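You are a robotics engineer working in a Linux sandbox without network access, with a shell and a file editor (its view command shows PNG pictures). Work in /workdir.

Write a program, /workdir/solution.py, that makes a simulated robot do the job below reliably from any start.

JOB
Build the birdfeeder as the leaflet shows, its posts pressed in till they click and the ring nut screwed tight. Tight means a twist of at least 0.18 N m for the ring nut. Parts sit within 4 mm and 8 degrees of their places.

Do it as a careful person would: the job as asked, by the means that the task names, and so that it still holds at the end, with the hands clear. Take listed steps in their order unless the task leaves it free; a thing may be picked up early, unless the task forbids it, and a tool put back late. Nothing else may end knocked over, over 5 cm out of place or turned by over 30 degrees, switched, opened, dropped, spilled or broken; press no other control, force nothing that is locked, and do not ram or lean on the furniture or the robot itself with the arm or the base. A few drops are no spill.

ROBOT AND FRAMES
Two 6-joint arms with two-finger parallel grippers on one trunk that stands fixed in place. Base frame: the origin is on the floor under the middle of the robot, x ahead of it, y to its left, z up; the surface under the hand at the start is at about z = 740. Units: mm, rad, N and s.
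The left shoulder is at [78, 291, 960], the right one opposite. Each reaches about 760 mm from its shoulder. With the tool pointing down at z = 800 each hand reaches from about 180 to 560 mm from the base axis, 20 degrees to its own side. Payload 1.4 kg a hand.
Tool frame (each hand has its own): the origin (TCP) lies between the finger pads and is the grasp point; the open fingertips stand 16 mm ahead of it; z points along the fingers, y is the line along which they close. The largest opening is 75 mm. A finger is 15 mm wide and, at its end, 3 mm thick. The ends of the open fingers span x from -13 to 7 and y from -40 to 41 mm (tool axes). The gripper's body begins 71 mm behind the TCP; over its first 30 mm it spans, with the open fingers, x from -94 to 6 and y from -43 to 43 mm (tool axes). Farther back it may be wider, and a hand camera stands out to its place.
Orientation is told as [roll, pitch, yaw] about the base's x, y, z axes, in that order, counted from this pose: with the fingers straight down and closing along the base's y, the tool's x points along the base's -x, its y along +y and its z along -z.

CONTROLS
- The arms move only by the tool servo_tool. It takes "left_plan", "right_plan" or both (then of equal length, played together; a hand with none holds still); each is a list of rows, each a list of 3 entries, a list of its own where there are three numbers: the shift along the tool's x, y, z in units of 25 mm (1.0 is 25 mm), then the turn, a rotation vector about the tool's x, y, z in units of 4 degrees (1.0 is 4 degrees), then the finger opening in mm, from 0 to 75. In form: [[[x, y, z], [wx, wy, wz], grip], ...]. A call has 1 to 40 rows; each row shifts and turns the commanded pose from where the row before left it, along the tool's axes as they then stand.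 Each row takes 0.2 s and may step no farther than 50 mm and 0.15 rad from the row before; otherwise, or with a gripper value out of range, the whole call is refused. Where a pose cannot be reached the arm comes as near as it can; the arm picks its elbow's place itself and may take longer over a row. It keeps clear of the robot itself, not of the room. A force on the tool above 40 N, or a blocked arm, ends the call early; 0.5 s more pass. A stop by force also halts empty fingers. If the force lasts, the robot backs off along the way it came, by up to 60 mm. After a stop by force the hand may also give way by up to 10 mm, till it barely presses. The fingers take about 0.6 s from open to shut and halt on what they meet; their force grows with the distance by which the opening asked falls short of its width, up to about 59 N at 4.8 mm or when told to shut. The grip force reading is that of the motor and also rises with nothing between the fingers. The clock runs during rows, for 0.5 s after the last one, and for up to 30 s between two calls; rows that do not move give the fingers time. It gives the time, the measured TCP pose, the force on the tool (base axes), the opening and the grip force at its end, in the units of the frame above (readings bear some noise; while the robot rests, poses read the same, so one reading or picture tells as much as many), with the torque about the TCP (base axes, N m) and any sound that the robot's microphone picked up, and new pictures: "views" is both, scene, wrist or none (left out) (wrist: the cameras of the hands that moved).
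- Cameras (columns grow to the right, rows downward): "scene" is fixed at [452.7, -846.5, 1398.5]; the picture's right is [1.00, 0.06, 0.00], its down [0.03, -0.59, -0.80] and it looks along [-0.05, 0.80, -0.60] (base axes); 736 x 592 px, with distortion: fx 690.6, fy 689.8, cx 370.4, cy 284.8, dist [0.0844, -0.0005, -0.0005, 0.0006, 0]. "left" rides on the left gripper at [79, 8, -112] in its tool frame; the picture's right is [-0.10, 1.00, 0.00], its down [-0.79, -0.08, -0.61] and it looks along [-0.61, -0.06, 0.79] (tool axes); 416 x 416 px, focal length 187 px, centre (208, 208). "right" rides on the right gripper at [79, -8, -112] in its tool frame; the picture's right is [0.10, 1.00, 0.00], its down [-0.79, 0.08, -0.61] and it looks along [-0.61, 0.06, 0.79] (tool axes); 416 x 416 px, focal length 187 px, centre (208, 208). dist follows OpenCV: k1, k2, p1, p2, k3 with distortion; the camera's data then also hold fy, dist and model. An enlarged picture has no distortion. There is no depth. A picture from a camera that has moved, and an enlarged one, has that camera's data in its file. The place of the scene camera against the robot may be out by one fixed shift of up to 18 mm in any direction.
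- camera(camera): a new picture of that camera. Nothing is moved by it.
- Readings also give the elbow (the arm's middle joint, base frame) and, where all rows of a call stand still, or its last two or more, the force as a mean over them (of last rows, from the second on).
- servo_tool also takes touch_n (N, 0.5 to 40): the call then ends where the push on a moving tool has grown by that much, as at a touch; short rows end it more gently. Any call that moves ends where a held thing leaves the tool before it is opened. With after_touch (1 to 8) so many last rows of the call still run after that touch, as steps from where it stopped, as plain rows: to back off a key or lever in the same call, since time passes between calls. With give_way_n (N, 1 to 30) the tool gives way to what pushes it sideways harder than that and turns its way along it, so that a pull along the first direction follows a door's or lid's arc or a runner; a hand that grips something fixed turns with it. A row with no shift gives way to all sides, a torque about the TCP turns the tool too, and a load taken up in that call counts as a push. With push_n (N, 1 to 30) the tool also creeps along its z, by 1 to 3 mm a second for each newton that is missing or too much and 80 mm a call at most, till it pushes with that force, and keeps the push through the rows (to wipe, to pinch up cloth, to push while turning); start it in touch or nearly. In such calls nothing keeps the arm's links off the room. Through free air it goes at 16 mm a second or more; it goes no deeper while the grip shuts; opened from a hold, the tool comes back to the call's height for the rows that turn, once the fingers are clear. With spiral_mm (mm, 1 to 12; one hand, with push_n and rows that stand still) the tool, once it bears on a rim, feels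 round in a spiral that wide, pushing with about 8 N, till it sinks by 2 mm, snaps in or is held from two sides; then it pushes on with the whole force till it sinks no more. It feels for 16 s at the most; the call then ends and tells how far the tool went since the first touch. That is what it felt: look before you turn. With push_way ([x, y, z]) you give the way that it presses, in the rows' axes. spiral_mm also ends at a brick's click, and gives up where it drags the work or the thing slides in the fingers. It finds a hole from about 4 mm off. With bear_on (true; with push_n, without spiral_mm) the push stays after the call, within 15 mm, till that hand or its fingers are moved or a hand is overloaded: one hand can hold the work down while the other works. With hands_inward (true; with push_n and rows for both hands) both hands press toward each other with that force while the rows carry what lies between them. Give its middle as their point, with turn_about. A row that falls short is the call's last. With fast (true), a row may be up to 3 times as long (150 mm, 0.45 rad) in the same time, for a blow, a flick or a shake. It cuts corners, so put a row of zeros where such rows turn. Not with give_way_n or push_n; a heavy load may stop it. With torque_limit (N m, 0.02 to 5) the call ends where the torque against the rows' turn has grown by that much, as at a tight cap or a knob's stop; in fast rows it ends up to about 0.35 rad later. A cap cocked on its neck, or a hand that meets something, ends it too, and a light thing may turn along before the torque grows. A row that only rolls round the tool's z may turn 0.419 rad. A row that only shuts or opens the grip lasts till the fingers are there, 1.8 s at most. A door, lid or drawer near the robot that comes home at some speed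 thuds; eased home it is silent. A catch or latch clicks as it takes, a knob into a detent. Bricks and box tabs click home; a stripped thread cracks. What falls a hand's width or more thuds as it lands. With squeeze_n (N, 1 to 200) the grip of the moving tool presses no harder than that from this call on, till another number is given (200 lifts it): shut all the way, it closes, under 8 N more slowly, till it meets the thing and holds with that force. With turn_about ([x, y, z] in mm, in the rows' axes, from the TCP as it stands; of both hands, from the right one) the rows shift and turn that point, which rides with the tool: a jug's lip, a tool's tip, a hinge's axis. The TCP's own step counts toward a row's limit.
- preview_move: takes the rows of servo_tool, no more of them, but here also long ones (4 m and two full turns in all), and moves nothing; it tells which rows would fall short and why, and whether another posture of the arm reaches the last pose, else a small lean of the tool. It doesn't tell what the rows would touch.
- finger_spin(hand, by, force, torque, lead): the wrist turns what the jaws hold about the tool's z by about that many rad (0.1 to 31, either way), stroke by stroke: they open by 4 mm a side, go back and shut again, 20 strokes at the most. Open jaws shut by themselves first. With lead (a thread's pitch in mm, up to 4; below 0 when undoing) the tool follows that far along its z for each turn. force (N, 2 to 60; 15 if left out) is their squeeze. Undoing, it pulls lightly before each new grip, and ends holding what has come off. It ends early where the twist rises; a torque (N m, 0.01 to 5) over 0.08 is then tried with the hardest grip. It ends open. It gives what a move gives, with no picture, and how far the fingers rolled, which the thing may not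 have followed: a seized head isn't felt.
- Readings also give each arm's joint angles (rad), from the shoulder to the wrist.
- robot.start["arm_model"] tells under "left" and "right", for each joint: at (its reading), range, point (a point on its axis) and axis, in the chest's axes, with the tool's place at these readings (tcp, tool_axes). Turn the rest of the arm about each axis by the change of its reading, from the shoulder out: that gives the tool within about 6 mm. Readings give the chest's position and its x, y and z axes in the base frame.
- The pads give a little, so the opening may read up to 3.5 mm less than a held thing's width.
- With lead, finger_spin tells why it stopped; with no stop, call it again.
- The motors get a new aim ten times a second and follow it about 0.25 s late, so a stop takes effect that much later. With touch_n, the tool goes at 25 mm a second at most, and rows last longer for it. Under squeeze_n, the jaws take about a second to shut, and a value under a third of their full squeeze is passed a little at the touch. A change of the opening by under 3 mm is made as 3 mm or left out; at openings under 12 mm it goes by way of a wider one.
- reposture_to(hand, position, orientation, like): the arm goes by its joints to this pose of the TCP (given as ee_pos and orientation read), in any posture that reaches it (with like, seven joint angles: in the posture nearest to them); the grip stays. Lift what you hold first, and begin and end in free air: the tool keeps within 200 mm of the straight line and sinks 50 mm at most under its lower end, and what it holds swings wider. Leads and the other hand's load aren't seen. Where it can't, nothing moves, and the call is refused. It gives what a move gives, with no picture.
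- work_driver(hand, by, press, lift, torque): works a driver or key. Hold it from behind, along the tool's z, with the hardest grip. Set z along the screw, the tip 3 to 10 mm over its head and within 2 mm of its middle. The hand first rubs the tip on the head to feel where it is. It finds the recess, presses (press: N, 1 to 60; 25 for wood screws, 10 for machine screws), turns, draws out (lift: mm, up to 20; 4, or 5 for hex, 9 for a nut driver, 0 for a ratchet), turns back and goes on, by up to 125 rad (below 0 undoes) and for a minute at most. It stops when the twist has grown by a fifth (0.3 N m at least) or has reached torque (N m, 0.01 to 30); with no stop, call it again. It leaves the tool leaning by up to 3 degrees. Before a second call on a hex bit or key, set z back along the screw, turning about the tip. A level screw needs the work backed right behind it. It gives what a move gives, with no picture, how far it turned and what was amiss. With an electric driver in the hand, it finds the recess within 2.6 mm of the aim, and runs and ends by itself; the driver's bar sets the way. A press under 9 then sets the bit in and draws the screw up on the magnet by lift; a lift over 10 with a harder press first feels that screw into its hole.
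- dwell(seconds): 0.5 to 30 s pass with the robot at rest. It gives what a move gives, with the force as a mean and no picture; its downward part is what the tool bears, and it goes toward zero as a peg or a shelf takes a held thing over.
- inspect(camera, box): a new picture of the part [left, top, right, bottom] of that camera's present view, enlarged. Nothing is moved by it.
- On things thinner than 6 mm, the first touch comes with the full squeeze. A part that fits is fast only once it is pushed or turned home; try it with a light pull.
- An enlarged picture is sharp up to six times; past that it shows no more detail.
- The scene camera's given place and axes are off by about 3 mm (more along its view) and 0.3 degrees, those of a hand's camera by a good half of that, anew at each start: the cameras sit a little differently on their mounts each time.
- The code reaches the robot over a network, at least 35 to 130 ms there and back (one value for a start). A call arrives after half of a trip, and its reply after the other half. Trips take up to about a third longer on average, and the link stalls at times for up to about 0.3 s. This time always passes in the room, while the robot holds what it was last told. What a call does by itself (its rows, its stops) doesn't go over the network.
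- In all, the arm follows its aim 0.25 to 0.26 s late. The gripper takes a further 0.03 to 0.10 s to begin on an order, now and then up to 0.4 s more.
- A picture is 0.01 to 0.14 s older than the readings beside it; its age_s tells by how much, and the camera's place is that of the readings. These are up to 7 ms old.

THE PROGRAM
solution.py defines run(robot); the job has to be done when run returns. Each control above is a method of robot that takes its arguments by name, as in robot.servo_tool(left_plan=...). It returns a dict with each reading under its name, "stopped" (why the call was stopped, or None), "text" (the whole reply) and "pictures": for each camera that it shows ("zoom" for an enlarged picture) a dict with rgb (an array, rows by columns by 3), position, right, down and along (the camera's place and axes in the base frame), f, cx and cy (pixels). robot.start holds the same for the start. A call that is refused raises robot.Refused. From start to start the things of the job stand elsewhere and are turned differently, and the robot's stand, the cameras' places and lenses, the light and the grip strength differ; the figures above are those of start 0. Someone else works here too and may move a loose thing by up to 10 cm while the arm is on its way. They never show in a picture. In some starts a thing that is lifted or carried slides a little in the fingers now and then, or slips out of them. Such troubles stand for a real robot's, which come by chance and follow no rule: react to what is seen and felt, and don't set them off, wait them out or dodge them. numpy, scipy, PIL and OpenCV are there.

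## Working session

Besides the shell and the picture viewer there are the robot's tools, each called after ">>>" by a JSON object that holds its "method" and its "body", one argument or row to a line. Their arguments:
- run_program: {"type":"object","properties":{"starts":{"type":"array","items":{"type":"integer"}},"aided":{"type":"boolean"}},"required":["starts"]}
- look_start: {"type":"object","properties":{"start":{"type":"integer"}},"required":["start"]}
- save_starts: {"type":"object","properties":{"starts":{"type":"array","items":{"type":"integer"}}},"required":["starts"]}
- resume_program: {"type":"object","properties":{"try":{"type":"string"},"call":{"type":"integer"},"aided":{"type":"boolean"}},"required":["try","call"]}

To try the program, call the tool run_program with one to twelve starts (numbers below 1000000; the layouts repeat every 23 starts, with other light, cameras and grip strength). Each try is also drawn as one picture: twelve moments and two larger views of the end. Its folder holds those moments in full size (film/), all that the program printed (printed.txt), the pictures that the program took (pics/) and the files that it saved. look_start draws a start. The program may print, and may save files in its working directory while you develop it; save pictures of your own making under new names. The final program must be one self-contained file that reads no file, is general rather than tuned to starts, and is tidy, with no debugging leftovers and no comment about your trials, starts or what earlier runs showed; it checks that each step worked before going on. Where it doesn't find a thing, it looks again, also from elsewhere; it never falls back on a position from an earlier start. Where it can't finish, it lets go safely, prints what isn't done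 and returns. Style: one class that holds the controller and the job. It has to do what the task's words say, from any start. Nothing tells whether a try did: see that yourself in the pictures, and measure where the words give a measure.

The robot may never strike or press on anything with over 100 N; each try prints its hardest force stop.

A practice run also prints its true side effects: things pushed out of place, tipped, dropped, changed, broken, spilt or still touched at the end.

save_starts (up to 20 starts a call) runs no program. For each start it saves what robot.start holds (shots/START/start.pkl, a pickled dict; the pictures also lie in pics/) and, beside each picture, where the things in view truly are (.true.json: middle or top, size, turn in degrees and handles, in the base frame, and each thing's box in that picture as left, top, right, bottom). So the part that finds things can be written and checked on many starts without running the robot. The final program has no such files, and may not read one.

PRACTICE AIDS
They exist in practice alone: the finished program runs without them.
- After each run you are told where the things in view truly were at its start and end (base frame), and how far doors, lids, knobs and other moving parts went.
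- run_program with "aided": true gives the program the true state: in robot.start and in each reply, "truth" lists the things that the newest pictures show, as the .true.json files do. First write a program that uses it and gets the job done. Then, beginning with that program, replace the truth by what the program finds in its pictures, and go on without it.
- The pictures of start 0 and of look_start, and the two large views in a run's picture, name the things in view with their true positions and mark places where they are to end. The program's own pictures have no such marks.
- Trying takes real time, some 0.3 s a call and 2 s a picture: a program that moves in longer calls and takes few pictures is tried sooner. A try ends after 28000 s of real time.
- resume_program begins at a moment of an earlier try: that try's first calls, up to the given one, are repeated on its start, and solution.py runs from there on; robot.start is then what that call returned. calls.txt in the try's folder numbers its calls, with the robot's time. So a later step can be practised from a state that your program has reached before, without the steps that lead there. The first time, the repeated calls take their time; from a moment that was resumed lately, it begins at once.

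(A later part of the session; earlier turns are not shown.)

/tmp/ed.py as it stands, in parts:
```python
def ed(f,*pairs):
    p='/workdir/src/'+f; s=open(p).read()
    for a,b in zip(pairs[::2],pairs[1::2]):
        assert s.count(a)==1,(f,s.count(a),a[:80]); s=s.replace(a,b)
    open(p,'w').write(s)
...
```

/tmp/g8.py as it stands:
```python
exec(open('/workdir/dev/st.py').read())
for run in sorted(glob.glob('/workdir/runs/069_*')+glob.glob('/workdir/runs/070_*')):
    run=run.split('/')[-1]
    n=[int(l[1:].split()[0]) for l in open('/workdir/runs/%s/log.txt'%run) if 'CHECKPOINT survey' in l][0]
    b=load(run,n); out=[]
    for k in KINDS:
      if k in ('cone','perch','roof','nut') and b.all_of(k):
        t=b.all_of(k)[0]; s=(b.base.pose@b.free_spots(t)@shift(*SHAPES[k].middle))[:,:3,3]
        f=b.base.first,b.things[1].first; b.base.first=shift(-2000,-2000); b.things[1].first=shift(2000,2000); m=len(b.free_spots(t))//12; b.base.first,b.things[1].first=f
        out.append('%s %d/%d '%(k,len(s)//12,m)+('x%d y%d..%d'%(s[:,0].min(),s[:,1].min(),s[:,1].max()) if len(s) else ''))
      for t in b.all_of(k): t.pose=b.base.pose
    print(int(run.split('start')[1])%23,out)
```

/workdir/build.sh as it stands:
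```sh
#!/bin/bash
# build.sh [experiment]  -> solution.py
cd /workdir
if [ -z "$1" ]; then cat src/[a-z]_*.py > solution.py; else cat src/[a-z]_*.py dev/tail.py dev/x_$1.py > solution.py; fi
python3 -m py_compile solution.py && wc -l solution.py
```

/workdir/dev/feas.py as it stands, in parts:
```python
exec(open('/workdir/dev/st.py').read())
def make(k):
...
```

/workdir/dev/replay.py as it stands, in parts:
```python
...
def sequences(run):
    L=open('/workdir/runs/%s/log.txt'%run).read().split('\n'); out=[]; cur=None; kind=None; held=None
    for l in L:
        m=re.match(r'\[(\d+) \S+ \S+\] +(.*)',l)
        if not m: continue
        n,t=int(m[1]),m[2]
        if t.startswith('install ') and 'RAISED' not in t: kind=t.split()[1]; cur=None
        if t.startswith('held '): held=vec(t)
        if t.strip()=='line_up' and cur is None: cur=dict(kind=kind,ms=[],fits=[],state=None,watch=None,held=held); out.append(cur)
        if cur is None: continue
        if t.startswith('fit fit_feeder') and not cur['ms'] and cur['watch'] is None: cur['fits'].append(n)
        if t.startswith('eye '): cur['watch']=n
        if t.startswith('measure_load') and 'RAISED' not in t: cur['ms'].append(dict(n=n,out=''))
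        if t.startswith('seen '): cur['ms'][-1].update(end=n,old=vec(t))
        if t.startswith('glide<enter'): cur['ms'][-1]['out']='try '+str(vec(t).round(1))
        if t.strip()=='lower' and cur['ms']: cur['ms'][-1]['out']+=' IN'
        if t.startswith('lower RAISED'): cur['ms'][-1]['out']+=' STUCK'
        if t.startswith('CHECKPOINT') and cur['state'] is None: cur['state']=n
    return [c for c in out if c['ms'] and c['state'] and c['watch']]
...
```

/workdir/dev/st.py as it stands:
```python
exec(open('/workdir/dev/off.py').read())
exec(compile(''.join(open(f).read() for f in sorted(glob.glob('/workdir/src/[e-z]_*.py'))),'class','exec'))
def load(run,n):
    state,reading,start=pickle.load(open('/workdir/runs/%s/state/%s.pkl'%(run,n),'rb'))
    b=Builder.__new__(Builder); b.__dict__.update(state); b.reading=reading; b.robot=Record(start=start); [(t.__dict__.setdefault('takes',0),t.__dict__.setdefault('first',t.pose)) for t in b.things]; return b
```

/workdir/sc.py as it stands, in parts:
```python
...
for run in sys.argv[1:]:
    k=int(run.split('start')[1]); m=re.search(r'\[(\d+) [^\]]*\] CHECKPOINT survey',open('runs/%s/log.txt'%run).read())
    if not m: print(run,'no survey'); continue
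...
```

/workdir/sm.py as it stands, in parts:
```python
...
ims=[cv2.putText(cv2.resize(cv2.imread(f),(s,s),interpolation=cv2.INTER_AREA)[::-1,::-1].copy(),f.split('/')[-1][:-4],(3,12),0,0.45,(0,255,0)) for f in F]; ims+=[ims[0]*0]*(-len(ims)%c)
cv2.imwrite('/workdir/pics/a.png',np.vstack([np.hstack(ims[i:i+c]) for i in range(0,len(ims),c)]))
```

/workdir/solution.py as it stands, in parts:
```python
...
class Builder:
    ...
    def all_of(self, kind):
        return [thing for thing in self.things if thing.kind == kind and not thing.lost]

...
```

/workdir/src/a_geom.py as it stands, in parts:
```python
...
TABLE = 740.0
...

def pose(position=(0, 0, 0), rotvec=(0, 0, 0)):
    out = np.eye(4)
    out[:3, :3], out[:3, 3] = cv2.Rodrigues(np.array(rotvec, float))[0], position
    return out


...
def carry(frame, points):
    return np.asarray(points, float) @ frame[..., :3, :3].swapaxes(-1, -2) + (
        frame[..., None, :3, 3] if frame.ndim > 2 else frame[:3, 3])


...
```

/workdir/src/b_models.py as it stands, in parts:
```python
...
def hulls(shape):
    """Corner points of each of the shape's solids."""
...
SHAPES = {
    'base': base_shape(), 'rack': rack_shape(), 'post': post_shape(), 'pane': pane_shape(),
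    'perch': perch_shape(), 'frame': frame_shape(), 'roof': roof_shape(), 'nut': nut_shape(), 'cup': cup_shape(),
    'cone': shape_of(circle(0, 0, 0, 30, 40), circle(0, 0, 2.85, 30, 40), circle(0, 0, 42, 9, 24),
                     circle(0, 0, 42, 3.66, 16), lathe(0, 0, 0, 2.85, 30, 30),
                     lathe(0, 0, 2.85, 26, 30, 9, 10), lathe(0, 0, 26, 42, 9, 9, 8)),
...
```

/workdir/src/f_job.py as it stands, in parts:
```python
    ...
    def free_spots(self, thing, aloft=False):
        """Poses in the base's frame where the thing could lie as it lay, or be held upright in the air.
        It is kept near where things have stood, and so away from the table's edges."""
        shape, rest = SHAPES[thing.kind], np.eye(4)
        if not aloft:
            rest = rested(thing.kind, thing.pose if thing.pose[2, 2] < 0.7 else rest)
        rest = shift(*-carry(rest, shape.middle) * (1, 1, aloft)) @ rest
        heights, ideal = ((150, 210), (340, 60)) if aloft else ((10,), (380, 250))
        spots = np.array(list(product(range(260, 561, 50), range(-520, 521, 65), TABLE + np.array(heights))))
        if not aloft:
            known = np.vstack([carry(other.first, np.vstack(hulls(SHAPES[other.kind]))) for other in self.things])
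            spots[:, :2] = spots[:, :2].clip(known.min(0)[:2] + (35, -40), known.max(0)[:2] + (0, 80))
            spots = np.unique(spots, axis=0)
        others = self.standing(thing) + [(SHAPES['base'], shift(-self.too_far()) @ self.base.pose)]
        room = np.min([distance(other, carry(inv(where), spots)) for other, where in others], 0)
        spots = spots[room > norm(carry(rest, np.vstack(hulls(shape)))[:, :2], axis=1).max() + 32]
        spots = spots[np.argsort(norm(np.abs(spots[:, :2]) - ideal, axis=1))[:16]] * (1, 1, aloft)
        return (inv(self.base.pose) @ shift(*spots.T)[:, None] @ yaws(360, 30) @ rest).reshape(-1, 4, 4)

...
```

```bash
cd /workdir && cat src/h_main.py
```

```text
    # ------------------------------------------------------------ the whole job

    def detour(self, thing, places, least=-np.inf):
        """The best way to bring a thing to where it can be taken on to the places with more than the least merit.
        A perch that stands on its head is only tipped over."""
        relays = []
        if thing.kind == 'perch' and thing.pose[2, 2] < -0.9:
            leaning = shift(z=16) @ thing.pose @ shift(z=36) @ about(0, radians([-40, 40])) @ shift(z=-36)
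            return self.plan([thing], inv(self.base.pose) @ leaning)
        for arm in self.arms:
            spots, onward = self.stopovers(thing, places, arm)
            count = min((onward > least).sum(), 150 if fallen(thing) else 40)
            relays.append(self.plan([thing], spots[:count], bonus=onward[:count], arms=[arm]))
        return max(relays, key=lambda plan: plan.value)

    def eased(self, plan):
        """The plan or, if it would stretch the arm out, a detour after which the part can be gripped better."""
        thing, elbow = plan.thing, joints_for(plan.arm.model, self.base.pose @ plan.place @ plan.grip)[2]
        if elbow < 0.68 and thing.holder is None and thing.takes < 2:
            detour = self.detour(thing, plan.place @ KINDS[thing.kind].turns, plan.value + 4)
            return detour if detour.thing else plan
        return plan

    def choose(self, kind):
        """What to do next with a part of this kind. The far and the awkward seats are filled first, and a part
        is kept back for a seat that it can only be taken to once the other parts are out of the way.
        A part that has fallen over goes first, while there is a choice of seats."""
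        loose, places = [thing for thing in self.all_of(kind) if thing.holder is not self.base], self.places(kind)
        urgent = [thing for thing in loose if fallen(thing)]
        askew = [thing for thing in loose if self.on_feeder(thing)]
        plans = [self.plan(askew or urgent or loose, turns, kind) for turns in places]
        kept = [self.plan(loose, turns, kind, without=loose).thing
                for turns, plan in zip(places, plans) if not plan.thing and not urgent + askew]
        free = [thing for thing in loose if not any(thing is other for other in kept)]
        for options in [self.plan(free, turns, kind) for turns in places if len(free) < len(loose)], plans:
            if any(plan.thing for plan in options):
                return self.eased(min((plan for plan in options if plan.thing),
                                      key=lambda plan: plan.value - 0.05 * (self.base.pose @ plan.place)[0, 3]))
        for thing in askew or urgent or [thing for thing in loose if thing.holder is None]:
            detour = self.detour(thing, np.vstack(places))
            if detour.thing:
                return detour
        for thing in loose:
            thing.lost = thing.holder is None
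        raise RuntimeError('the %s cannot be brought to its place' % kind)

    def redirect(self, plan, places, kind=None, bonus=0):
        """Sends the load to the best of the places, now that it is known how it lies in the fingers."""
        value, release = place_merits(plan.arm.model, plan.thing.grip[None], np.array([plan.width]),
                                      self.base.pose @ places, self.obstacles(), kind)
        value = value[0] + bonus + self.whim(len(places))
        if np.isfinite(value).any():
            plan.place, plan.release, plan.relay = places[value.argmax()], release[0, value.argmax()], kind is None
        return np.isfinite(value).any()

    def replan(self, plan, kind):
        """Chooses anew where the load is to go: to a seat if it is of this kind or, if that keeps failing,
        to where it can be taken afresh. A pane cannot be laid down."""
        if plan.thing.kind == kind:
            places = np.vstack(self.places(kind))
            if (self.failures < 4 or kind == 'pane') and self.redirect(plan, places, kind) or kind == 'pane':
                return
            spots, onward = self.stopovers(plan.thing, places, plan.arm)
            if self.redirect(plan, spots, bonus=onward):
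                return
        self.redirect(plan, self.free_spots(plan.thing))

    def put_in(self, plan):
        """Brings the load into its seat; a cup needs no pushing. What slips out over its seat may fall into it."""
        kind = plan.thing.kind
        try:
            self.line_up(plan)
            self.enter(plan)
            if kind != 'cup':
                self.lower(plan)
            if kind == 'post' and not any(self.press(plan) for _ in range(2)):
                plan.thing.grip = plan.grip
                raise RuntimeError('the post does not click')
        except RuntimeError:
            if norm(self.offset(plan)[:2]) > 40 or self.holding(plan) and not self.caught(plan):
                raise
        self.let_go(plan)
        if kind != 'post' or self.clicks == plan.clicks:
            self.confirm(plan)

    def in_the_way(self, way):
        """The things that the feeder would meet if it were shifted so."""
        def room(thing, share):
            balls = placed_balls(inv(shift(*share * way) @ self.base.pose) @ thing.pose, balls_of(SHAPES[thing.kind]))
            return (distance(SHAPES['base'], balls[:, :3]) - balls[:, 3]).min()

        return [thing for thing in self.things[1:] if thing.holder is None and not thing.lost
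                and min(room(thing, share) for share in (0.3, 0.65, 1)) < min(room(thing, 0) - 1, 6)]

    def rim_grip(self, way):
        """The best arm and grip on the base's rim for shifting the feeder so."""
        tools = self.base.pose @ RIM_GRIPS
        ends = (tools, self.obstacles()), (shift(*way) @ tools, self.obstacles(None, *self.whole(self.base)[1]))
        value = np.array([np.min([merit(arm.model, shift(z=height) @ end, RIM_OPENING, obstacles)
                                  for end, obstacles in ends for height in (0, 25, HOVER)], 0) for arm in self.arms])
        value += self.whim(len(tools)) - np.abs(np.cross((tools - self.base.pose)[:, :3, 3], unit(way))[:, 2]) / 20
        if not np.isfinite(value).any():
            raise RuntimeError('the rim of the base cannot be reached')
        arm, grip = np.unravel_index(value.argmax(), value.shape)
        return self.arms[arm], RIM_GRIPS[grip]

    def draw(self, way):
        """Shifts the feeder over the table by its rim."""
        arm, grip = self.rim_grip(way)
        self.park(self.other(arm))
        arm.opening = RIM_OPENING
        self.travel(arm, self.base.pose @ shift(z=HOVER) @ grip)
        self.move(self.base, self.base_seen(arm, grip[:3, 3]))
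        for height in (18, 0):
            self.step(arm, self.base.pose @ shift(z=height) @ grip)
        self.set_fingers(arm, 0, 30)
        self.play(arm, [arm.aim] * 2)
        if not 11 < self.width(arm) < 19:
            raise RuntimeError('the rim of the base was not gripped well')
        start = self.tool(arm)
        self.glide(arm, shift(*way) @ arm.aim, 4)
        self.move(self.base, shift(*(self.tool(arm) - start)[:2, 3]) @ self.base.pose)
        self.set_fingers(arm, RIM_OPENING)
        self.reach(arm, shift(z=HOVER) @ self.tool(arm), 12)
        self.find_base(arm)

    def draw_nearer(self, urgent):
        """Draws the feeder toward the robot if there is room. If it is urgent, parts in the way are laid aside."""
        ways = [np.array([-share * self.too_far(), aside, 0])
                for share in (1, 0.8, 0.6) for aside in (0, -15, 15, -30, 30)]
        way = min(ways, key=lambda way: sum(1 if thing.kind in KINDS else 9 for thing in self.in_the_way(way)))
        for thing in self.in_the_way(way):
            plan = urgent and thing.kind in KINDS and self.plan([thing], self.free_spots(thing))
            if not plan or not plan.thing:
                return
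            self.take(plan)
            self.set_down(plan)
        self.draw(way)

    def install(self, kind):
        """Takes a part of this kind and brings it to its seat, or to where it can be taken better."""
        if not self.places(kind):
            return
        if self.failures:
            self.find_base(self.free_arm(self.base.pose[:3, 3]))
        if any(arm.load for arm in self.arms):
            self.replan(self.task, kind)
        else:
            lost = [thing for thing in self.things if thing.lost]
            if not self.search(['base', 'rack', kind], lost[0].pose[:2, 3] if lost else (400, 0)):
                raise RuntimeError('a %s cannot be found' % kind)
            if self.too_far() and self.failures < 4:
                self.draw_nearer(kind == 'perch')
            self.task = self.choose(kind)
            self.take(self.task)
        aloft = carry(self.task.place, SHAPES[self.task.thing.kind].middle)[2] > 100
        (self.put_in if not self.task.relay else self.hand_over if aloft else self.set_down)(self.task)

    def fill(self, kind):
        """Fills all the seats for this kind of part."""
        for _ in range(2 * len(seats(kind)) + 5):
            if not self.places(kind):
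                return
            self.persist(self.install, kind)
        raise GivenUp()

    def fasten(self):
        """Screws the nut tight. After setbacks, first makes sure of the feeder and that the nut is still on it."""
        if self.failures:
            self.find_base(self.free_arm(self.base.pose[:3, 3]))
        if self.failures > 1 and self.all_of('nut'):
            self.strayed(self.all_of('nut')[0])
        self.fill('nut')
        self.screw(self.all_of('nut')[0])

    def withdraw(self):
        """Lays down what a hand still holds, if need be right below it, and brings both hands clear."""
        plan = self.task
        if any(arm.load for arm in self.arms):
            if self.failures < 3 and self.redirect(plan, self.free_spots(plan.thing)):
                self.park(self.other(plan.arm))
                self.set_down(plan)
            else:
                self.reach(plan.arm, rested(plan.thing.kind, self.load_pose(plan.arm)) @ plan.thing.grip, 6, touch_n=10)
                plan.place, plan.relay = inv(self.base.pose) @ self.load_pose(plan.arm), True
                self.let_go(plan)
        for arm in self.arms:
            self.park(arm)

    def recover(self):
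        """Brings the hands into free air after a step has failed, and notes a load that is gone.
        What slips out right above its slot in the rack is first looked for there."""
        for arm in self.arms:
            thing = arm.load
            if thing and not self.holding(self.task):
                if self.task.source and norm((self.load_pose(arm) - thing.pose)[:2, 3]) < 15:
                    thing.holder = self.task.source
                else:
                    thing.pose, thing.lost = rested(thing.kind, self.load_pose(arm)), True
                thing.grip = arm.load = None
            elif thing and norm((thing.grip - self.task.grip)[:3, 3]) > 12:
                thing.grip = self.task.grip
            if not arm.load and arm.opening < 1 < self.width(arm):
                self.set_fingers(arm, opening_for(self.width(arm)))
            rise = arm.free_height - self.tool(arm)[2, 3]
            if rise > 10:
                self.reach(arm, shift(z=rise) @ self.tool(arm), 10, touch_n=20)

    def persist(self, step, *arguments):
        """Tries a step till it works, and gives up after several setbacks."""
        troubles = RuntimeError, ValueError, IndexError, cv2.error, self.robot.Refused
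        for self.failures in range(7):
            try:
                return step(*arguments)
            except troubles as trouble:
                print('Setback: %s.' % trouble)
                with suppress(*troubles):
                    self.recover()
        raise GivenUp()

    def build(self):
        try:
            self.persist(self.survey)
            for kind in KINDS:
                self.fill(kind)
            self.persist(self.fasten)
        except GivenUp:
            self.flaws += ['%d of the parts "%s" not put in' % (len(self.places(kind)), kind)
                           for kind in KINDS if self.places(kind)] if self.all_of('base') else ['nothing is built']
            self.flaws.append('the ring nut is not screwed tight')
        try:
            self.persist(self.withdraw)
        except GivenUp:
            self.flaws.append('the hands are not drawn back')
        print('Not done: %s.' % '; '.join(self.flaws) if self.flaws else 'The birdfeeder is built.')


def run(robot):
    Builder(robot).build()
```

```bash
cd /workdir && ls runs | tail -80; grep -c set_down runs/069_*/log.txt runs/070_*/log.txt; grep -h -o "set_down.*" runs/069_*/log.txt runs/070_*/log.txt | head -30; timeout 500 python3 /tmp/g8.py
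```

```text
067_start71
068_start80
068_start81
068_start82
068_start83
068_start84
068_start85
068_start86
068_start87
068_start88
068_start89
069_start100
069_start101
069_start90
069_start91
069_start92
069_start93
069_start94
069_start95
069_start96
069_start97
069_start98
069_start99
070_start102
070_start103
070_start104
070_start105
070_start106
070_start107
070_start108
070_start109
070_start110
070_start111
070_start112
070_start115
071_start113
071_start114
071_start116
071_start117
071_start118
071_start119
071_start120
071_start121
071_start122
071_start123
071_start124
071_start125
072_start115015
072_start138016
072_start161017
072_start184018
072_start207019
072_start23000
072_start230020
072_start23011
072_start46012
072_start69013
072_start777777
072_start92014
073_start184018
074_start1
074_start11
074_start13
074_start15
074_start17
074_start19
074_start3
074_start5
074_start7
074_start9
075_start1
075_start11
075_start13
075_start15
075_start19
075_start3
075_start5
075_start7
076_start5
077_start13
runs/069_start100/log.txt:0
runs/069_start101/log.txt:3
runs/069_start90/log.txt:3
runs/069_start91/log.txt:0
runs/069_start92/log.txt:0
runs/069_start93/log.txt:3
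runs/069_start94/log.txt:16
runs/069_start95/log.txt:0
runs/069_start96/log.txt:3
runs/069_start97/log.txt:3
runs/069_start98/log.txt:3
runs/069_start99/log.txt:3
runs/070_start102/log.txt:6
runs/070_start103/log.txt:0
runs/070_start104/log.txt:3
runs/070_start105/log.txt:0
runs/070_start106/log.txt:3
runs/070_start107/log.txt:3
runs/070_start108/log.txt:0
runs/070_start109/log.txt:0
runs/070_start110/log.txt:6
runs/070_start111/log.txt:3
runs/070_start112/log.txt:3
runs/070_start115/log.txt:3
set_down 
set_down [ 0.07 -0.52  5.2 ] rot [-0.1  -0.13  0.15] F [-0.2, 0.9, 1.2] lag [-1.47  0.34 -0.28] w 28.3
set_down [ 0.81  0.36 -0.22] rot [ 0.01  0.07 -0.02] F [-0.3, 1.0, 2.1] lag [-0.65  0.66 -0.07] w 28.3
set_down 
set_down [-0.73 -0.4   5.77] rot [-0.11  0.41  0.15] F [-1.9, 0.8, 1.3] lag [-0.04 -0.68 -0.06] w 16.8
set_down [0.73 0.17 0.35] rot [-0.11  0.   -0.16] F [0.4, 0.4, 2.1] lag [-0.33 -0.   -0.41] w 16.8
set_down 
set_down [-0.21  0.12  6.17] rot [ 0.05 -0.04 -0.09] F [0.6, 0.8, 0.6] lag [-0.44 -0.88 -1.31] w 16.6
set_down [ 0.36  0.18 -0.02] rot [ 0.05 -0.03 -0.14] F [-0.1, 1.4, 4.6] lag [-0.56 -0.46 -1.29] w 16.6
set_down 
set_down [ 0.2  -0.37  6.29] rot [ 0.07  0.04 -0.28] F [0.0, 0.6, 0.7] lag [-1.29 -0.66 -0.36] w 11.1
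set_down [ 0.45 -0.06 -0.01] rot [ 0.05 -0.16  0.12] F [-1.6, 0.6, 2.8] lag [-1.32 -1.05 -0.32] w 11.1
set_down 
set_down RAISED the left arm was stopped on its way
set_down 
set_down RAISED the left hand is held back
set_down 
set_down [10.88 -3.03 15.27] rot [ 3.83 -1.73  0.6 ] F [-5.1, -4.5, 21.4] lag [ -5.27  -9.63 -11.04] w 16.1
set_down RAISED the left hand met something
set_down 
set_down [  2.19 -13.15   8.48] rot [-0.2  -3.14 -0.12] F [-5.7, -3.6, 10.5] lag [-19.59   2.21  -4.74] w 16.1
set_down RAISED the left hand is held back
set_down 
set_down [-3.36 -2.46  9.59] rot [-1.11 -0.21 -0.26] F [-2.5, -3.8, 10.9] lag [-0.26 12.43 -2.71] w 16.1
set_down [-3.96 -2.5   6.65] rot [-1.61 -0.48  0.3 ] F [-7.0, -4.7, 21.5] lag [-1.83 16.6  -9.03] w 16.1
set_down 
set_down [0.07 0.56 4.41] rot [-0.18  0.38 -0.06] F [-1.2, -0.7, 1.9] lag [-0.4  -0.51  1.89] w 16.8
set_down [-0.3   0.37  1.04] rot [0.04 0.02 0.02] F [0.7, -0.3, 0.4] lag [-0.74 -0.83  0.87] w 16.8
set_down 
set_down [ 1.23 -1.18  4.6 ] rot [0.42 0.23 0.34] F [-3.7, 0.0, -0.4] lag [ 4.88 -3.91 -4.32] w 16.7
8 ['cone 9/16 x262 y-454..260', 'perch 3/11 x262 y195..260', 'roof 16/16 x262 y325..520', 'nut 16/16 x262 y-325..390']
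9 ['cone 16/16 x260 y129..520', 'perch 12/12 x260 y129..520', 'roof 16/16 x260 y194..389', 'nut 16/16 x259 y129..325']
21 ['cone 14/16 x297 y-520..520', 'perch 9/13 x297 y130..520', 'roof 16/16 x297 y325..455', 'nut 16/16 x297 y129..325']
22 ['cone 16/16 x260 y-449..455', 'perch 13/16 x260 y-449..520', 'roof 13/16 x260 y-449..520', 'nut 16/16 x260 y-390..390']
0 ['cone 12/16 x260 y-454..519', 'perch 9/16 x260 y-454..325', 'roof 6/13 x260 y390..520', 'nut 16/16 x259 y-390..390']
1 ['cone 9/16 x318 y-520..260', 'perch 2/14 x318 y-520..-519', 'roof 6/9 x318 y520..520', 'nut 16/16 x318 y194..390']
2 ['cone 16/16 x260 y-391..390', 'perch 14/16 x260 y-391..325', 'roof 15/16 x260 y390..520', 'nut 16/16 x260 y-391..390']
3 ['cone 11/11 x260 y195..520', 'perch 6/6 x260 y195..520', 'roof 16/16 x260 y325..520', 'nut 16/16 x259 y194..325']
4 ['cone 10/16 x260 y-388..455', 'perch 7/16 x260 y-388..390', 'roof 6/16 x310 y520..520', 'nut 16/16 x259 y-388..390']
5 ['cone 10/16 x289 y-451..520', 'perch 3/11 x409 y325..520', 'roof 16/16 x289 y390..520', 'nut 16/16 x289 y259..390']
6 ['cone 16/16 x259 y-520..519', 'perch 9/9 x259 y-64..519', 'roof 16/16 x259 y324..454', 'nut 16/16 x259 y194..325']
7 ['cone 14/16 x260 y0..520', 'perch 10/16 x260 y-65..520', 'roof 16/16 x260 y390..520', 'nut 16/16 x259 y194..390']
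10 ['cone 16/16 x260 y-455..455', 'perch 14/14 x260 y-520..455', 'roof 14/14 x260 y325..520', 'nut 16/16 x260 y259..390']
11 ['cone 12/12 x259 y-520..520', 'perch 4/4 x259 y-520..-520', 'roof 16/16 x259 y325..455', 'nut 16/16 x259 y195..325']
12 ['cone 11/11 x260 y130..520', 'perch 4/4 x410 y519..520', 'roof 16/16 x260 y260..519', 'nut 16/16 x259 y194..325']
13 ['cone 16/16 x260 y-516..325', 'perch 5/5 x260 y-516..325', 'roof 16/16 x260 y389..520', 'nut 16/16 x260 y-260..390']
14 ['cone 15/15 x260 y-520..520', 'perch 14/14 x260 y-520..520', 'roof 16/16 x260 y260..455', 'nut 16/16 x260 y194..325']
15 ['cone 12/16 x314 y-459..-390', 'perch 9/16 x314 y-459..-390', 'roof 16/16 x314 y-459..520', 'nut 16/16 x314 y-390..390']
16 ['cone 16/16 x261 y390..472', 'perch 12/13 x261 y390..472', 'roof 16/16 x261 y259..455', 'nut 16/16 x261 y129..325']
17 ['cone 4/14 x410 y195..260', 'perch 0/9 ', 'roof 16/16 x303 y325..520', 'nut 16/16 x303 y194..325']
18 ['cone 6/16 x260 y-428..325', 'perch 0/9 ', 'roof 16/16 x260 y390..520', 'nut 16/16 x259 y-195..390']
19 ['cone 13/13 x259 y-520..519', 'perch 7/7 x259 y-520..519', 'roof 16/16 x259 y324..455', 'nut 16/16 x259 y194..325']
20 ['cone 4/4 x260 y-520..325', 'perch 3/3 x260 y-520..260', 'roof 14/14 x260 y324..520', 'nut 16/16 x259 y194..325']
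0 ['cone 12/16 x260 y-454..520', 'perch 9/16 x260 y-454..325', 'roof 6/13 x260 y389..520', 'nut 16/16 x260 y-390..390']
```

```bash
cd /workdir && for r in runs/069_start94 runs/070_start102 runs/070_start110 runs/070_start107 runs/069_start93 runs/069_start97; do echo == $r; grep -n -B14 "set_down $" $r/log.txt | grep -E "choose|take|draw|set_down|plan" | cut -c1-200 | head -12; done; ls shots | head -40; cat dev/tail.py | head -80
```

```text
== runs/069_start94
806-[577 845s 1178w]   plan left v11.1 [ 258.58 -116.26] -33/0/0 -> [  0. 107.] -100/0/0 rel 0.0 grip [-0.64 -0.01 44.  ]
807-[577 845s 1178w] plan   perch
808-[577 845s 1179w]   plan right v11.4 [ 259.16 -300.14] 48/11/0 -> [-107.    0.] -10/12/0 rel 0.0 grip [-1.14 -0.06 45.1 ]
809-[577 845s 1179w] plan   perch
810-[577 845s 1179w]   plan left v0.4 [ 258.58 -116.26] -33/-11/0 -> [  -0. -107.] 79/-12/0 rel 0.0 grip [37.87 -0.01 44.89]
811-[577 845s 1180w] plan  
812-[577 845s 1180w]   no plan
813-[577 845s 1180w] plan  
814-[577 845s 1181w]   plan right v21.3 [ 258.58 -116.26] -33/0/0 -> [-539.83    8.75] -59/0/0 rel 0.0 grip [-0.64 -0.01 44.  ]
815-[577 845s 1181w] take 
820:[589 862s 1194w] set_down 
1431:[1117 1905s 2967w] set_down 
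== runs/070_start102
1125-[810 1123s 1463w] plan   nut
1126-[810 1123s 1463w]   no plan
1127-[810 1123s 1463w] plan   nut
1128-[810 1123s 1463w]   no plan
1129-[810 1123s 1463w] plan  
1130-[810 1123s 1463w]   plan left v27.0 [304.76 339.82] -31/11/0 -> [-201.42    6.86] -31/12/0 rel 0.0 grip [-0.72 10.64  6.26]
1131-[810 1123s 1464w] plan  
1132-[810 1123s 1464w]   no plan
1133-[810 1123s 1464w] take 
1138:[822 1141s 1478w] set_down 
1170-[848 1167s 1511w] plan   nut
1171-[848 1167s 1511w]   no plan
== runs/070_start110
775-[562 729s 956w] draw_nearer True
776-[562 729s 956w] plan  
777-[562 729s 958w]   plan right v13.5 [339.99  39.19] 125/12/0 -> [175.77 529.86] 0/12/0 rel 0.0 grip [-1.12  0.02 45.1 ]
778-[562 729s 958w] take 
783:[574 747s 973w] set_down 
1185-[853 1111s 1473w] plan   nut
1186-[853 1111s 1473w]   no plan
1187-[853 1111s 1473w] plan   nut
1188-[853 1111s 1473w]   no plan
1189-[853 1111s 1473w] plan  
1190-[853 1111s 1474w]   plan left v26.1 [303.47 239.58] 33/12/0 -> [  98.97 -195.54] 33/12/0 rel 0.0 grip [-0.84 10.64  6.42]
1191-[853 1111s 1474w] plan  
== runs/070_start107
1155-[818 1071s 1428w] plan   nut
1156-[818 1071s 1428w]   no plan
1157-[818 1071s 1428w] plan   nut
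1158-[818 1071s 1428w]   no plan
1159-[818 1071s 1429w] plan  
1160-[818 1071s 1429w]   plan left v26.4 [403.96 370.38] 89/0/0 -> [-118.46 -162.56] 59/0/0 rel 0.0 grip [-0.46  9.18  4.53]
1161-[818 1071s 1429w] plan  
1162-[818 1071s 1429w]   no plan
1163-[818 1071s 1429w] take 
1168:[830 1089s 1444w] set_down 
== runs/069_start93
1069-[775 1091s 1501w] plan   nut
1070-[775 1091s 1501w]   no plan
1071-[775 1091s 1501w] plan   nut
1072-[775 1091s 1501w]   no plan
1073-[775 1091s 1501w] plan  
1074-[775 1091s 1501w]   plan left v23.8 [426.45 358.4 ] -15/12/0 -> [-162.31 -213.41] -105/12/0 rel 0.0 grip [-0.61 11.07 -1.24]
1075-[775 1091s 1501w] plan  
1076-[775 1091s 1501w]   no plan
1077-[775 1091s 1501w] take 
1082:[787 1108s 1518w] set_down 
== runs/069_start97
1014-[736 1088s 1451w] plan   nut
1015-[736 1088s 1451w]   no plan
1016-[736 1088s 1451w] plan   nut
1017-[736 1088s 1451w]   no plan
1018-[736 1088s 1451w] plan  
1019-[736 1088s 1452w]   plan left v25.5 [269.23 265.74] 52/12/0 -> [  48.21 -309.66] 112/12/0 rel 0.0 grip [-0.11 11.1  -1.2 ]
1020-[736 1088s 1452w] plan  
1021-[736 1088s 1452w]   plan right v15.1 [269.23 265.74] 52/45/0 -> [ 168.63 -119.23] 82/45/0 rel 0.0 grip [-0.1   9.87 19.81]
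1022-[736 1088s 1452w] take 
1027:[748 1105s 1465w] set_down 
0
1
10
11
2
23
24
25
26
27
28
29
3
30
31
32
33
34
4
46
47
48
49
5
50
51
52
53
6
7
8
9

# ================= dev =================
import pickle, time, os, traceback, sys
np.set_printoptions(precision=2,suppress=True,linewidth=170)
T0=time.time()
DEV=Record(b=None,proxy=None,views=[],moves=[])
def log(*a):
    with open('log.txt','a') as f: print('[%d %.0fs %.0fw]'%(DEV.proxy.n,DEV.b.reading['t'],time.time()-T0) if DEV.b else '',*a,file=f)
def draw(v,items,scale=1,obstacles=()):
    im=cv2.resize(v.rgb[...,::-1],None,fx=scale,fy=scale,interpolation=cv2.INTER_CUBIC)
    for sh,T in items:
        P,uv,n=samples(v,sh,T,obstacles)
        if not len(P): continue
        d,w=nearest_edges(v,uv,n,2)
        for p,dd,ww in zip((uv+0.5)*scale-0.5,d,w):
            cv2.circle(im,tuple(np.round(p*16).astype(int).tolist()),14,(255,255,0) if abs(dd)<1.2 and ww>0.2 else (255,0,255),-1,cv2.LINE_AA,4)
    return im
def ty(T):
    z=T[:3,2]; y=T[:3,1]; yaw=np.arctan2(-y[0],y[1]); return '%d/%d/%d'%(np.degrees(yaw),np.degrees(np.arctan2(z[0]*cos(yaw)+z[1]*sin(yaw),-z[2])),np.degrees(np.arcsin(y[2])))
def g6(a,b): 
    g=gap(a,b); return np.r_[g[:3],np.degrees(g[3:])]
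def p6(T): return np.r_[T[:3,3],np.degrees(turn_of(T))].round(1)
class Proxy:
    def __init__(s,robot,n=0): s._r=robot; s.n=n; s.start=robot.start; s.Refused=robot.Refused; s.truth=robot.start.get('truth')
    def __getattr__(s,name):
        f=getattr(s._r,name)
        def call(**k):
            s.n+=1; r=f(**k)
            if r.get('truth'): s.truth=r['truth']
            if name not in('inspect','camera'):
                extra=[l for l in r['text'].split('\n') if l.split(':')[0].strip() not in r and l.strip()]
                snd={k2:v for k2,v in r.items() if (not k2.startswith(('left','right','chest','t','pictures')) or 'reach' in k2 or 'slip' in k2 or 'slid' in k2) and v}
                snd={k2:v for k2,v in snd.items() if not k2.startswith(('stopped in','hardest','stops so'))}
                if snd or extra: log('   reply',str(snd)[:260],extra)
                DEV.moves.append(dict(n=s.n,name=name,k=k,aims=[a.aim for a in DEV.b.arms],r={a:b for a,b in r.items() if a not in('pictures','text','truth')}))
            return r
        return call
_fit=fit; _locate=locate
def locate(views,shape,start,spread,obstacles=(),*a,**k):
    r=_locate(views,shape,start,spread,obstacles,*a,**k); kind=([n for n,s in SHAPES.items() if np.allclose(s.low,shape.low)]+['barrel' if shape is BARREL else 'capped' if shape is CAPPED_CROWN else 'crown'])[0]; who=sys._getframe(1).f_code.co_name
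    if sys._getframe(2).f_code.co_name=='confirm' and who=='<genexpr>': who='confirm'
    if who not in('<genexpr>','<listcomp>'):
        log('  fit',who,kind,'q%.2f'%r.quality,r.count,g6(start,r.pose)); [keep(v,kind,shape,r,obstacles,who,i) for i,v in enumerate(views)]
    return r
def keep(v,kind,shape,r,obstacles,who,i=0):
    os.makedirs('v',exist_ok=True); name='v/%04d_%s_%s_%d'%(DEV.proxy.n,who,kind,i)
    while os.path.exists(name+'.jpg'): name+='b'
    cv2.imwrite(name+'.jpg',draw(v,[(shape,r.pose)],1,obstacles))
    pickle.dump(dict(png=cv2.imencode('.png',v.rgb)[1],f=v.f,centre=v.centre,camera=v.camera,balls=v.balls,pose=r.pose,quality=r.quality,count=r.count,kind=kind,things=[(t.kind,t.pose) for t in DEV.b.things if t.grip is None],obstacles=[([n for n,s in SHAPES.items() if s is o][0],w) for o,w in obstacles if any(s is o for s in SHAPES.values())]),open(name+'.pkl','wb'))
def checkpoint(tag=''):
    b=DEV.b; os.makedirs('state',exist_ok=True); log('CHECKPOINT',tag)
    pickle.dump(({k:v for k,v in b.__dict__.items() if k not in('robot','reading')},{k:v for k,v in b.reading.items() if k!='pictures'},DEV.proxy.start),open('state/%d.pkl'%DEV.proxy.n,'wb'))
    pickle.dump(DEV.moves,open('moves.pkl','wb'))
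    print(DEV.proxy.n,b.reading['t'],*b.reading['left_ee_pos'],*b.reading['right_ee_pos'],file=open('state/index.txt','a'))
def begin(robot):
    DEV.proxy=Proxy(robot)
    if robot.start['t']>0.01:
        def far(l):
            v=[float(x) for x in l.split()[1:]]; return abs(v[0]-robot.start['t'])+norm(np.r_[robot.start['left_ee_pos'],robot.start['right_ee_pos']]-v[1:])
        import glob
        _,folder,n=min(((far(l),f.split('/')[3],l.split()[0]) for f in sorted(glob.glob('/workdir/runs/%s/state/index.txt'%open('/workdir/dev/hint.txt').read().strip()))[::-1] for l in open(f)),key=lambda x:x[0])
        state,reading,start=pickle.load(open('/workdir/runs/%s/state/%s.pkl'%(folder,n),'rb'))
        b=Builder.__new__(Builder); b.__dict__.update(state); b.robot=DEV.proxy; b.reading={**reading,**{k:v for k,v in robot.start.items() if k in reading}}; DEV.proxy.start=start; DEV.proxy.n=int(n); DEV.b=b
        [(t.__dict__.setdefault('takes',0),t.__dict__.setdefault('first',t.pose)) for t in b.things]
        log('resumed',folder,n,reading['t'],[g6(pose(reading[a.name+'_ee_pos']),pose(b.reading[a.name+'_ee_pos']))[:3] for a in b.arms])
        return b,True
    DEV.b=Builder(DEV.proxy); return DEV.b,False
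def wrap(name,after=None):
    f=getattr(Builder,name)
    def g(self,*a,**k):
        log(name,*[getattr(x,'name',None) or getattr(x,'kind',None) or (x if isinstance(x,(str,int,float)) or (isinstance(x,list) and len(x) and isinstance(x[0],str)) else p6(x) if getattr(x,'shape',0)==(4,4) else '') for x in a])
        try: r=f(self,*a,**k)
        except RuntimeError as e: log(name,'RAISED',e); raise
        if after: after(self,r,*a)
        return r
    setattr(Builder,name,g)
_identify=Builder.identify
def identify(self,arm,kind,rough):
    got=[]; global fit; f=fit
    def spy(*a,**k): r=_fit(*a,**k); got.append((r,a[0][0])); return r
```

```bash
cd /workdir && ls runs/070_start110/film | head -3; ls runs/070_start110/pics | head -3; cat > /tmp/e1.py <<'E'
exec(open('/workdir/dev/st.py').read())
ims=[]
runs=sorted(glob.glob('/workdir/runs/069_*')+glob.glob('/workdir/runs/070_*'),key=lambda r:int(r.split('start')[1])%23)
import pickle
for run in runs:
    run=run.split('/')[-1]
    n=[int(l[1:].split()[0]) for l in open('/workdir/runs/%s/log.txt'%run) if 'CHECKPOINT survey' in l][0]
    b=load(run,n)
    start=pickle.load(open('/workdir/runs/%s/state/%d.pkl'%(run,n),'rb'))[2]
    p=start['pictures']['scene']
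    xs,ys=np.meshgrid(np.arange(800,100,-4.),np.arange(700,-800,-4.),indexing='ij')
    P=np.stack([xs,ys,xs*0+TABLE],-1).reshape(-1,3)-p['position']
    R=np.array([p['right'],p['down'],p['along']]); Q=P@R.T
    u=Q[:,:2]/Q[:,2:]; r2=(u**2).sum(1,keepdims=True); u=u*(1+p['dist'][0]*r2)*p['f']+(p['cx'],p['cy'])
    im=cv2.remap(np.ascontiguousarray(p['rgb'][...,::-1]),u[:,0].reshape(xs.shape).astype('f'),u[:,1].reshape(xs.shape).astype('f'),1)
    known = np.vstack([carry(o.first, np.vstack(hulls(SHAPES[o.kind]))) for o in b.things])
    f=lambda x,y:(int((700-y)/4),int((800-x)/4))
    cv2.rectangle(im,f(*known.min(0)[:2]),f(*known.max(0)[:2]),(0,255,0),1)
    cv2.rectangle(im,f(260,-520),f(560,520),(0,0,255),1)
    cv2.putText(im,str(int(run.split('start')[1])%23),(2,14),0,0.5,(255,255,0),2)
    ims.append(im)
cv2.imwrite('/workdir/pics/a.png',np.vstack([np.hstack(ims[i:i+4]) for i in range(0,24,4)]))
E
python3 /tmp/e1.py
```

```text
00_0s.png
01_55s.png
02_95s.png
000_left.json
000_left.png
000_right.json
```

View /workdir/pics/a.png

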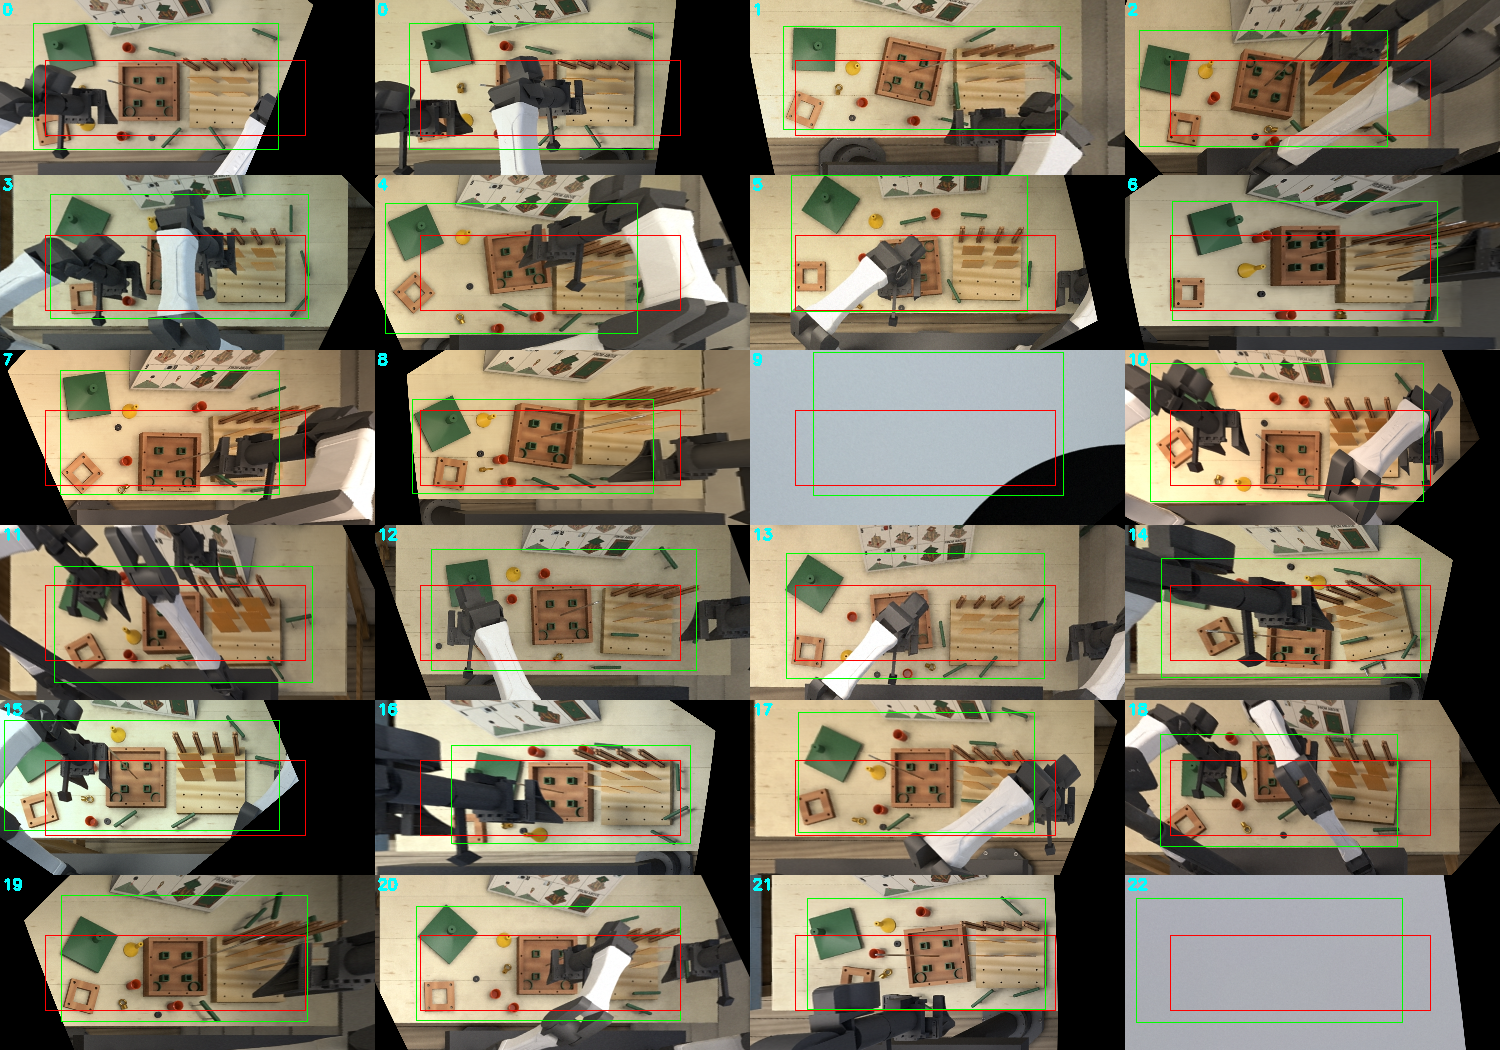

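```bash
cd /workdir && cat > /tmp/e2.py <<'E'
exec(open('/workdir/dev/ed.py').read())
ed('f_job.py',"""            spots[:, :2] = spots[:, :2].clip(known.min(0)[:2] + (35, -40), known.max(0)[:2] + (0, 80))
""","""            right = min([known[:, 1].min() - 40] + [rack.first[1, 3] - 275 for rack in self.all_of('rack')])
            spots[:, :2] = spots[:, :2].clip((known[:, 0].min() + 35, right), known.max(0)[:2] + (0, 80))
""")
E
python3 /tmp/e2.py; ./build.sh; python3 -c "
from solution import *
print(SHAPES['rack'].low,SHAPES['rack'].middle, SHAPES['perch'].low)"; timeout 500 python3 /tmp/g8.py
```

```text
2397 solution.py
[-233. -135.    0.] [-103.5    0.     9. ] [-50.  -6.   0.]
8 ['cone 16/16 x262 y-520..260', 'perch 10/11 x262 y-520..260', 'roof 16/16 x262 y-520..520', 'nut 16/16 x262 y-325..390']
9 ['cone 16/16 x260 y129..520', 'perch 12/12 x260 y129..520', 'roof 16/16 x260 y194..389', 'nut 16/16 x259 y129..325']
21 ['cone 14/16 x297 y-520..520', 'perch 9/13 x297 y130..520', 'roof 16/16 x297 y325..455', 'nut 16/16 x297 y129..325']
22 ['cone 16/16 x260 y-449..455', 'perch 13/16 x260 y-449..520', 'roof 13/16 x260 y-449..520', 'nut 16/16 x260 y-390..390']
0 ['cone 16/16 x259 y-474..325', 'perch 16/16 x259 y-474..325', 'roof 6/13 x260 y390..520', 'nut 16/16 x259 y-390..390']
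1 ['cone 9/16 x318 y-520..260', 'perch 2/14 x318 y-520..-519', 'roof 6/9 x318 y520..520', 'nut 16/16 x318 y194..390']
2 ['cone 16/16 x260 y-423..390', 'perch 15/16 x260 y-423..325', 'roof 15/16 x260 y390..520', 'nut 16/16 x260 y-390..390']
3 ['cone 11/11 x260 y195..520', 'perch 6/6 x260 y195..520', 'roof 16/16 x260 y325..520', 'nut 16/16 x259 y194..325']
4 ['cone 16/16 x260 y-420..455', 'perch 12/16 x260 y-420..390', 'roof 6/16 x310 y520..520', 'nut 16/16 x259 y-420..390']
5 ['cone 16/16 x289 y-514..325', 'perch 10/11 x289 y-514..520', 'roof 16/16 x289 y390..520', 'nut 16/16 x289 y259..390']
6 ['cone 16/16 x259 y-520..519', 'perch 9/9 x259 y-64..519', 'roof 16/16 x259 y324..454', 'nut 16/16 x259 y194..325']
7 ['cone 16/16 x260 y-520..520', 'perch 16/16 x260 y-520..520', 'roof 16/16 x260 y390..520', 'nut 16/16 x259 y194..390']
10 ['cone 16/16 x260 y-455..455', 'perch 14/14 x260 y-520..455', 'roof 14/14 x260 y325..520', 'nut 16/16 x260 y259..390']
11 ['cone 12/12 x259 y-520..520', 'perch 4/4 x259 y-520..-520', 'roof 16/16 x259 y325..455', 'nut 16/16 x259 y195..325']
12 ['cone 11/11 x260 y130..520', 'perch 4/4 x410 y519..520', 'roof 16/16 x260 y260..519', 'nut 16/16 x259 y194..325']
13 ['cone 16/16 x260 y-519..325', 'perch 5/5 x260 y-519..325', 'roof 16/16 x260 y389..520', 'nut 16/16 x260 y-260..390']
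14 ['cone 15/15 x260 y-520..520', 'perch 14/14 x260 y-520..520', 'roof 16/16 x260 y260..455', 'nut 16/16 x260 y194..325']
15 ['cone 12/16 x314 y-459..-390', 'perch 9/16 x314 y-459..-390', 'roof 16/16 x314 y-459..520', 'nut 16/16 x314 y-390..390']
16 ['cone 16/16 x261 y390..472', 'perch 12/13 x261 y390..472', 'roof 16/16 x261 y259..455', 'nut 16/16 x261 y129..325']
17 ['cone 11/14 x303 y-520..260', 'perch 6/9 x303 y-520..-520', 'roof 16/16 x303 y325..520', 'nut 16/16 x303 y194..325']
18 ['cone 16/16 x260 y-520..325', 'perch 9/9 x260 y-520..-454', 'roof 16/16 x260 y-520..520', 'nut 16/16 x259 y-195..390']
19 ['cone 13/13 x259 y-520..519', 'perch 7/7 x259 y-520..519', 'roof 16/16 x259 y324..455', 'nut 16/16 x259 y194..325']
20 ['cone 4/4 x260 y-520..325', 'perch 3/3 x260 y-520..260', 'roof 14/14 x260 y324..520', 'nut 16/16 x259 y194..325']
0 ['cone 16/16 x260 y-475..325', 'perch 16/16 x260 y-475..325', 'roof 6/13 x260 y389..520', 'nut 16/16 x260 y-390..390']
```

```bash
cd /workdir && ./build.sh && cp solution.py dev/solution078.py && rm -rf dev/src078 && cp -r src dev/src078 && awk 'length>120' solution.py | wc -l && python3 -m pyflakes solution.py
```

```text
2397 solution.py
0
python3.13: No module named pyflakes
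```

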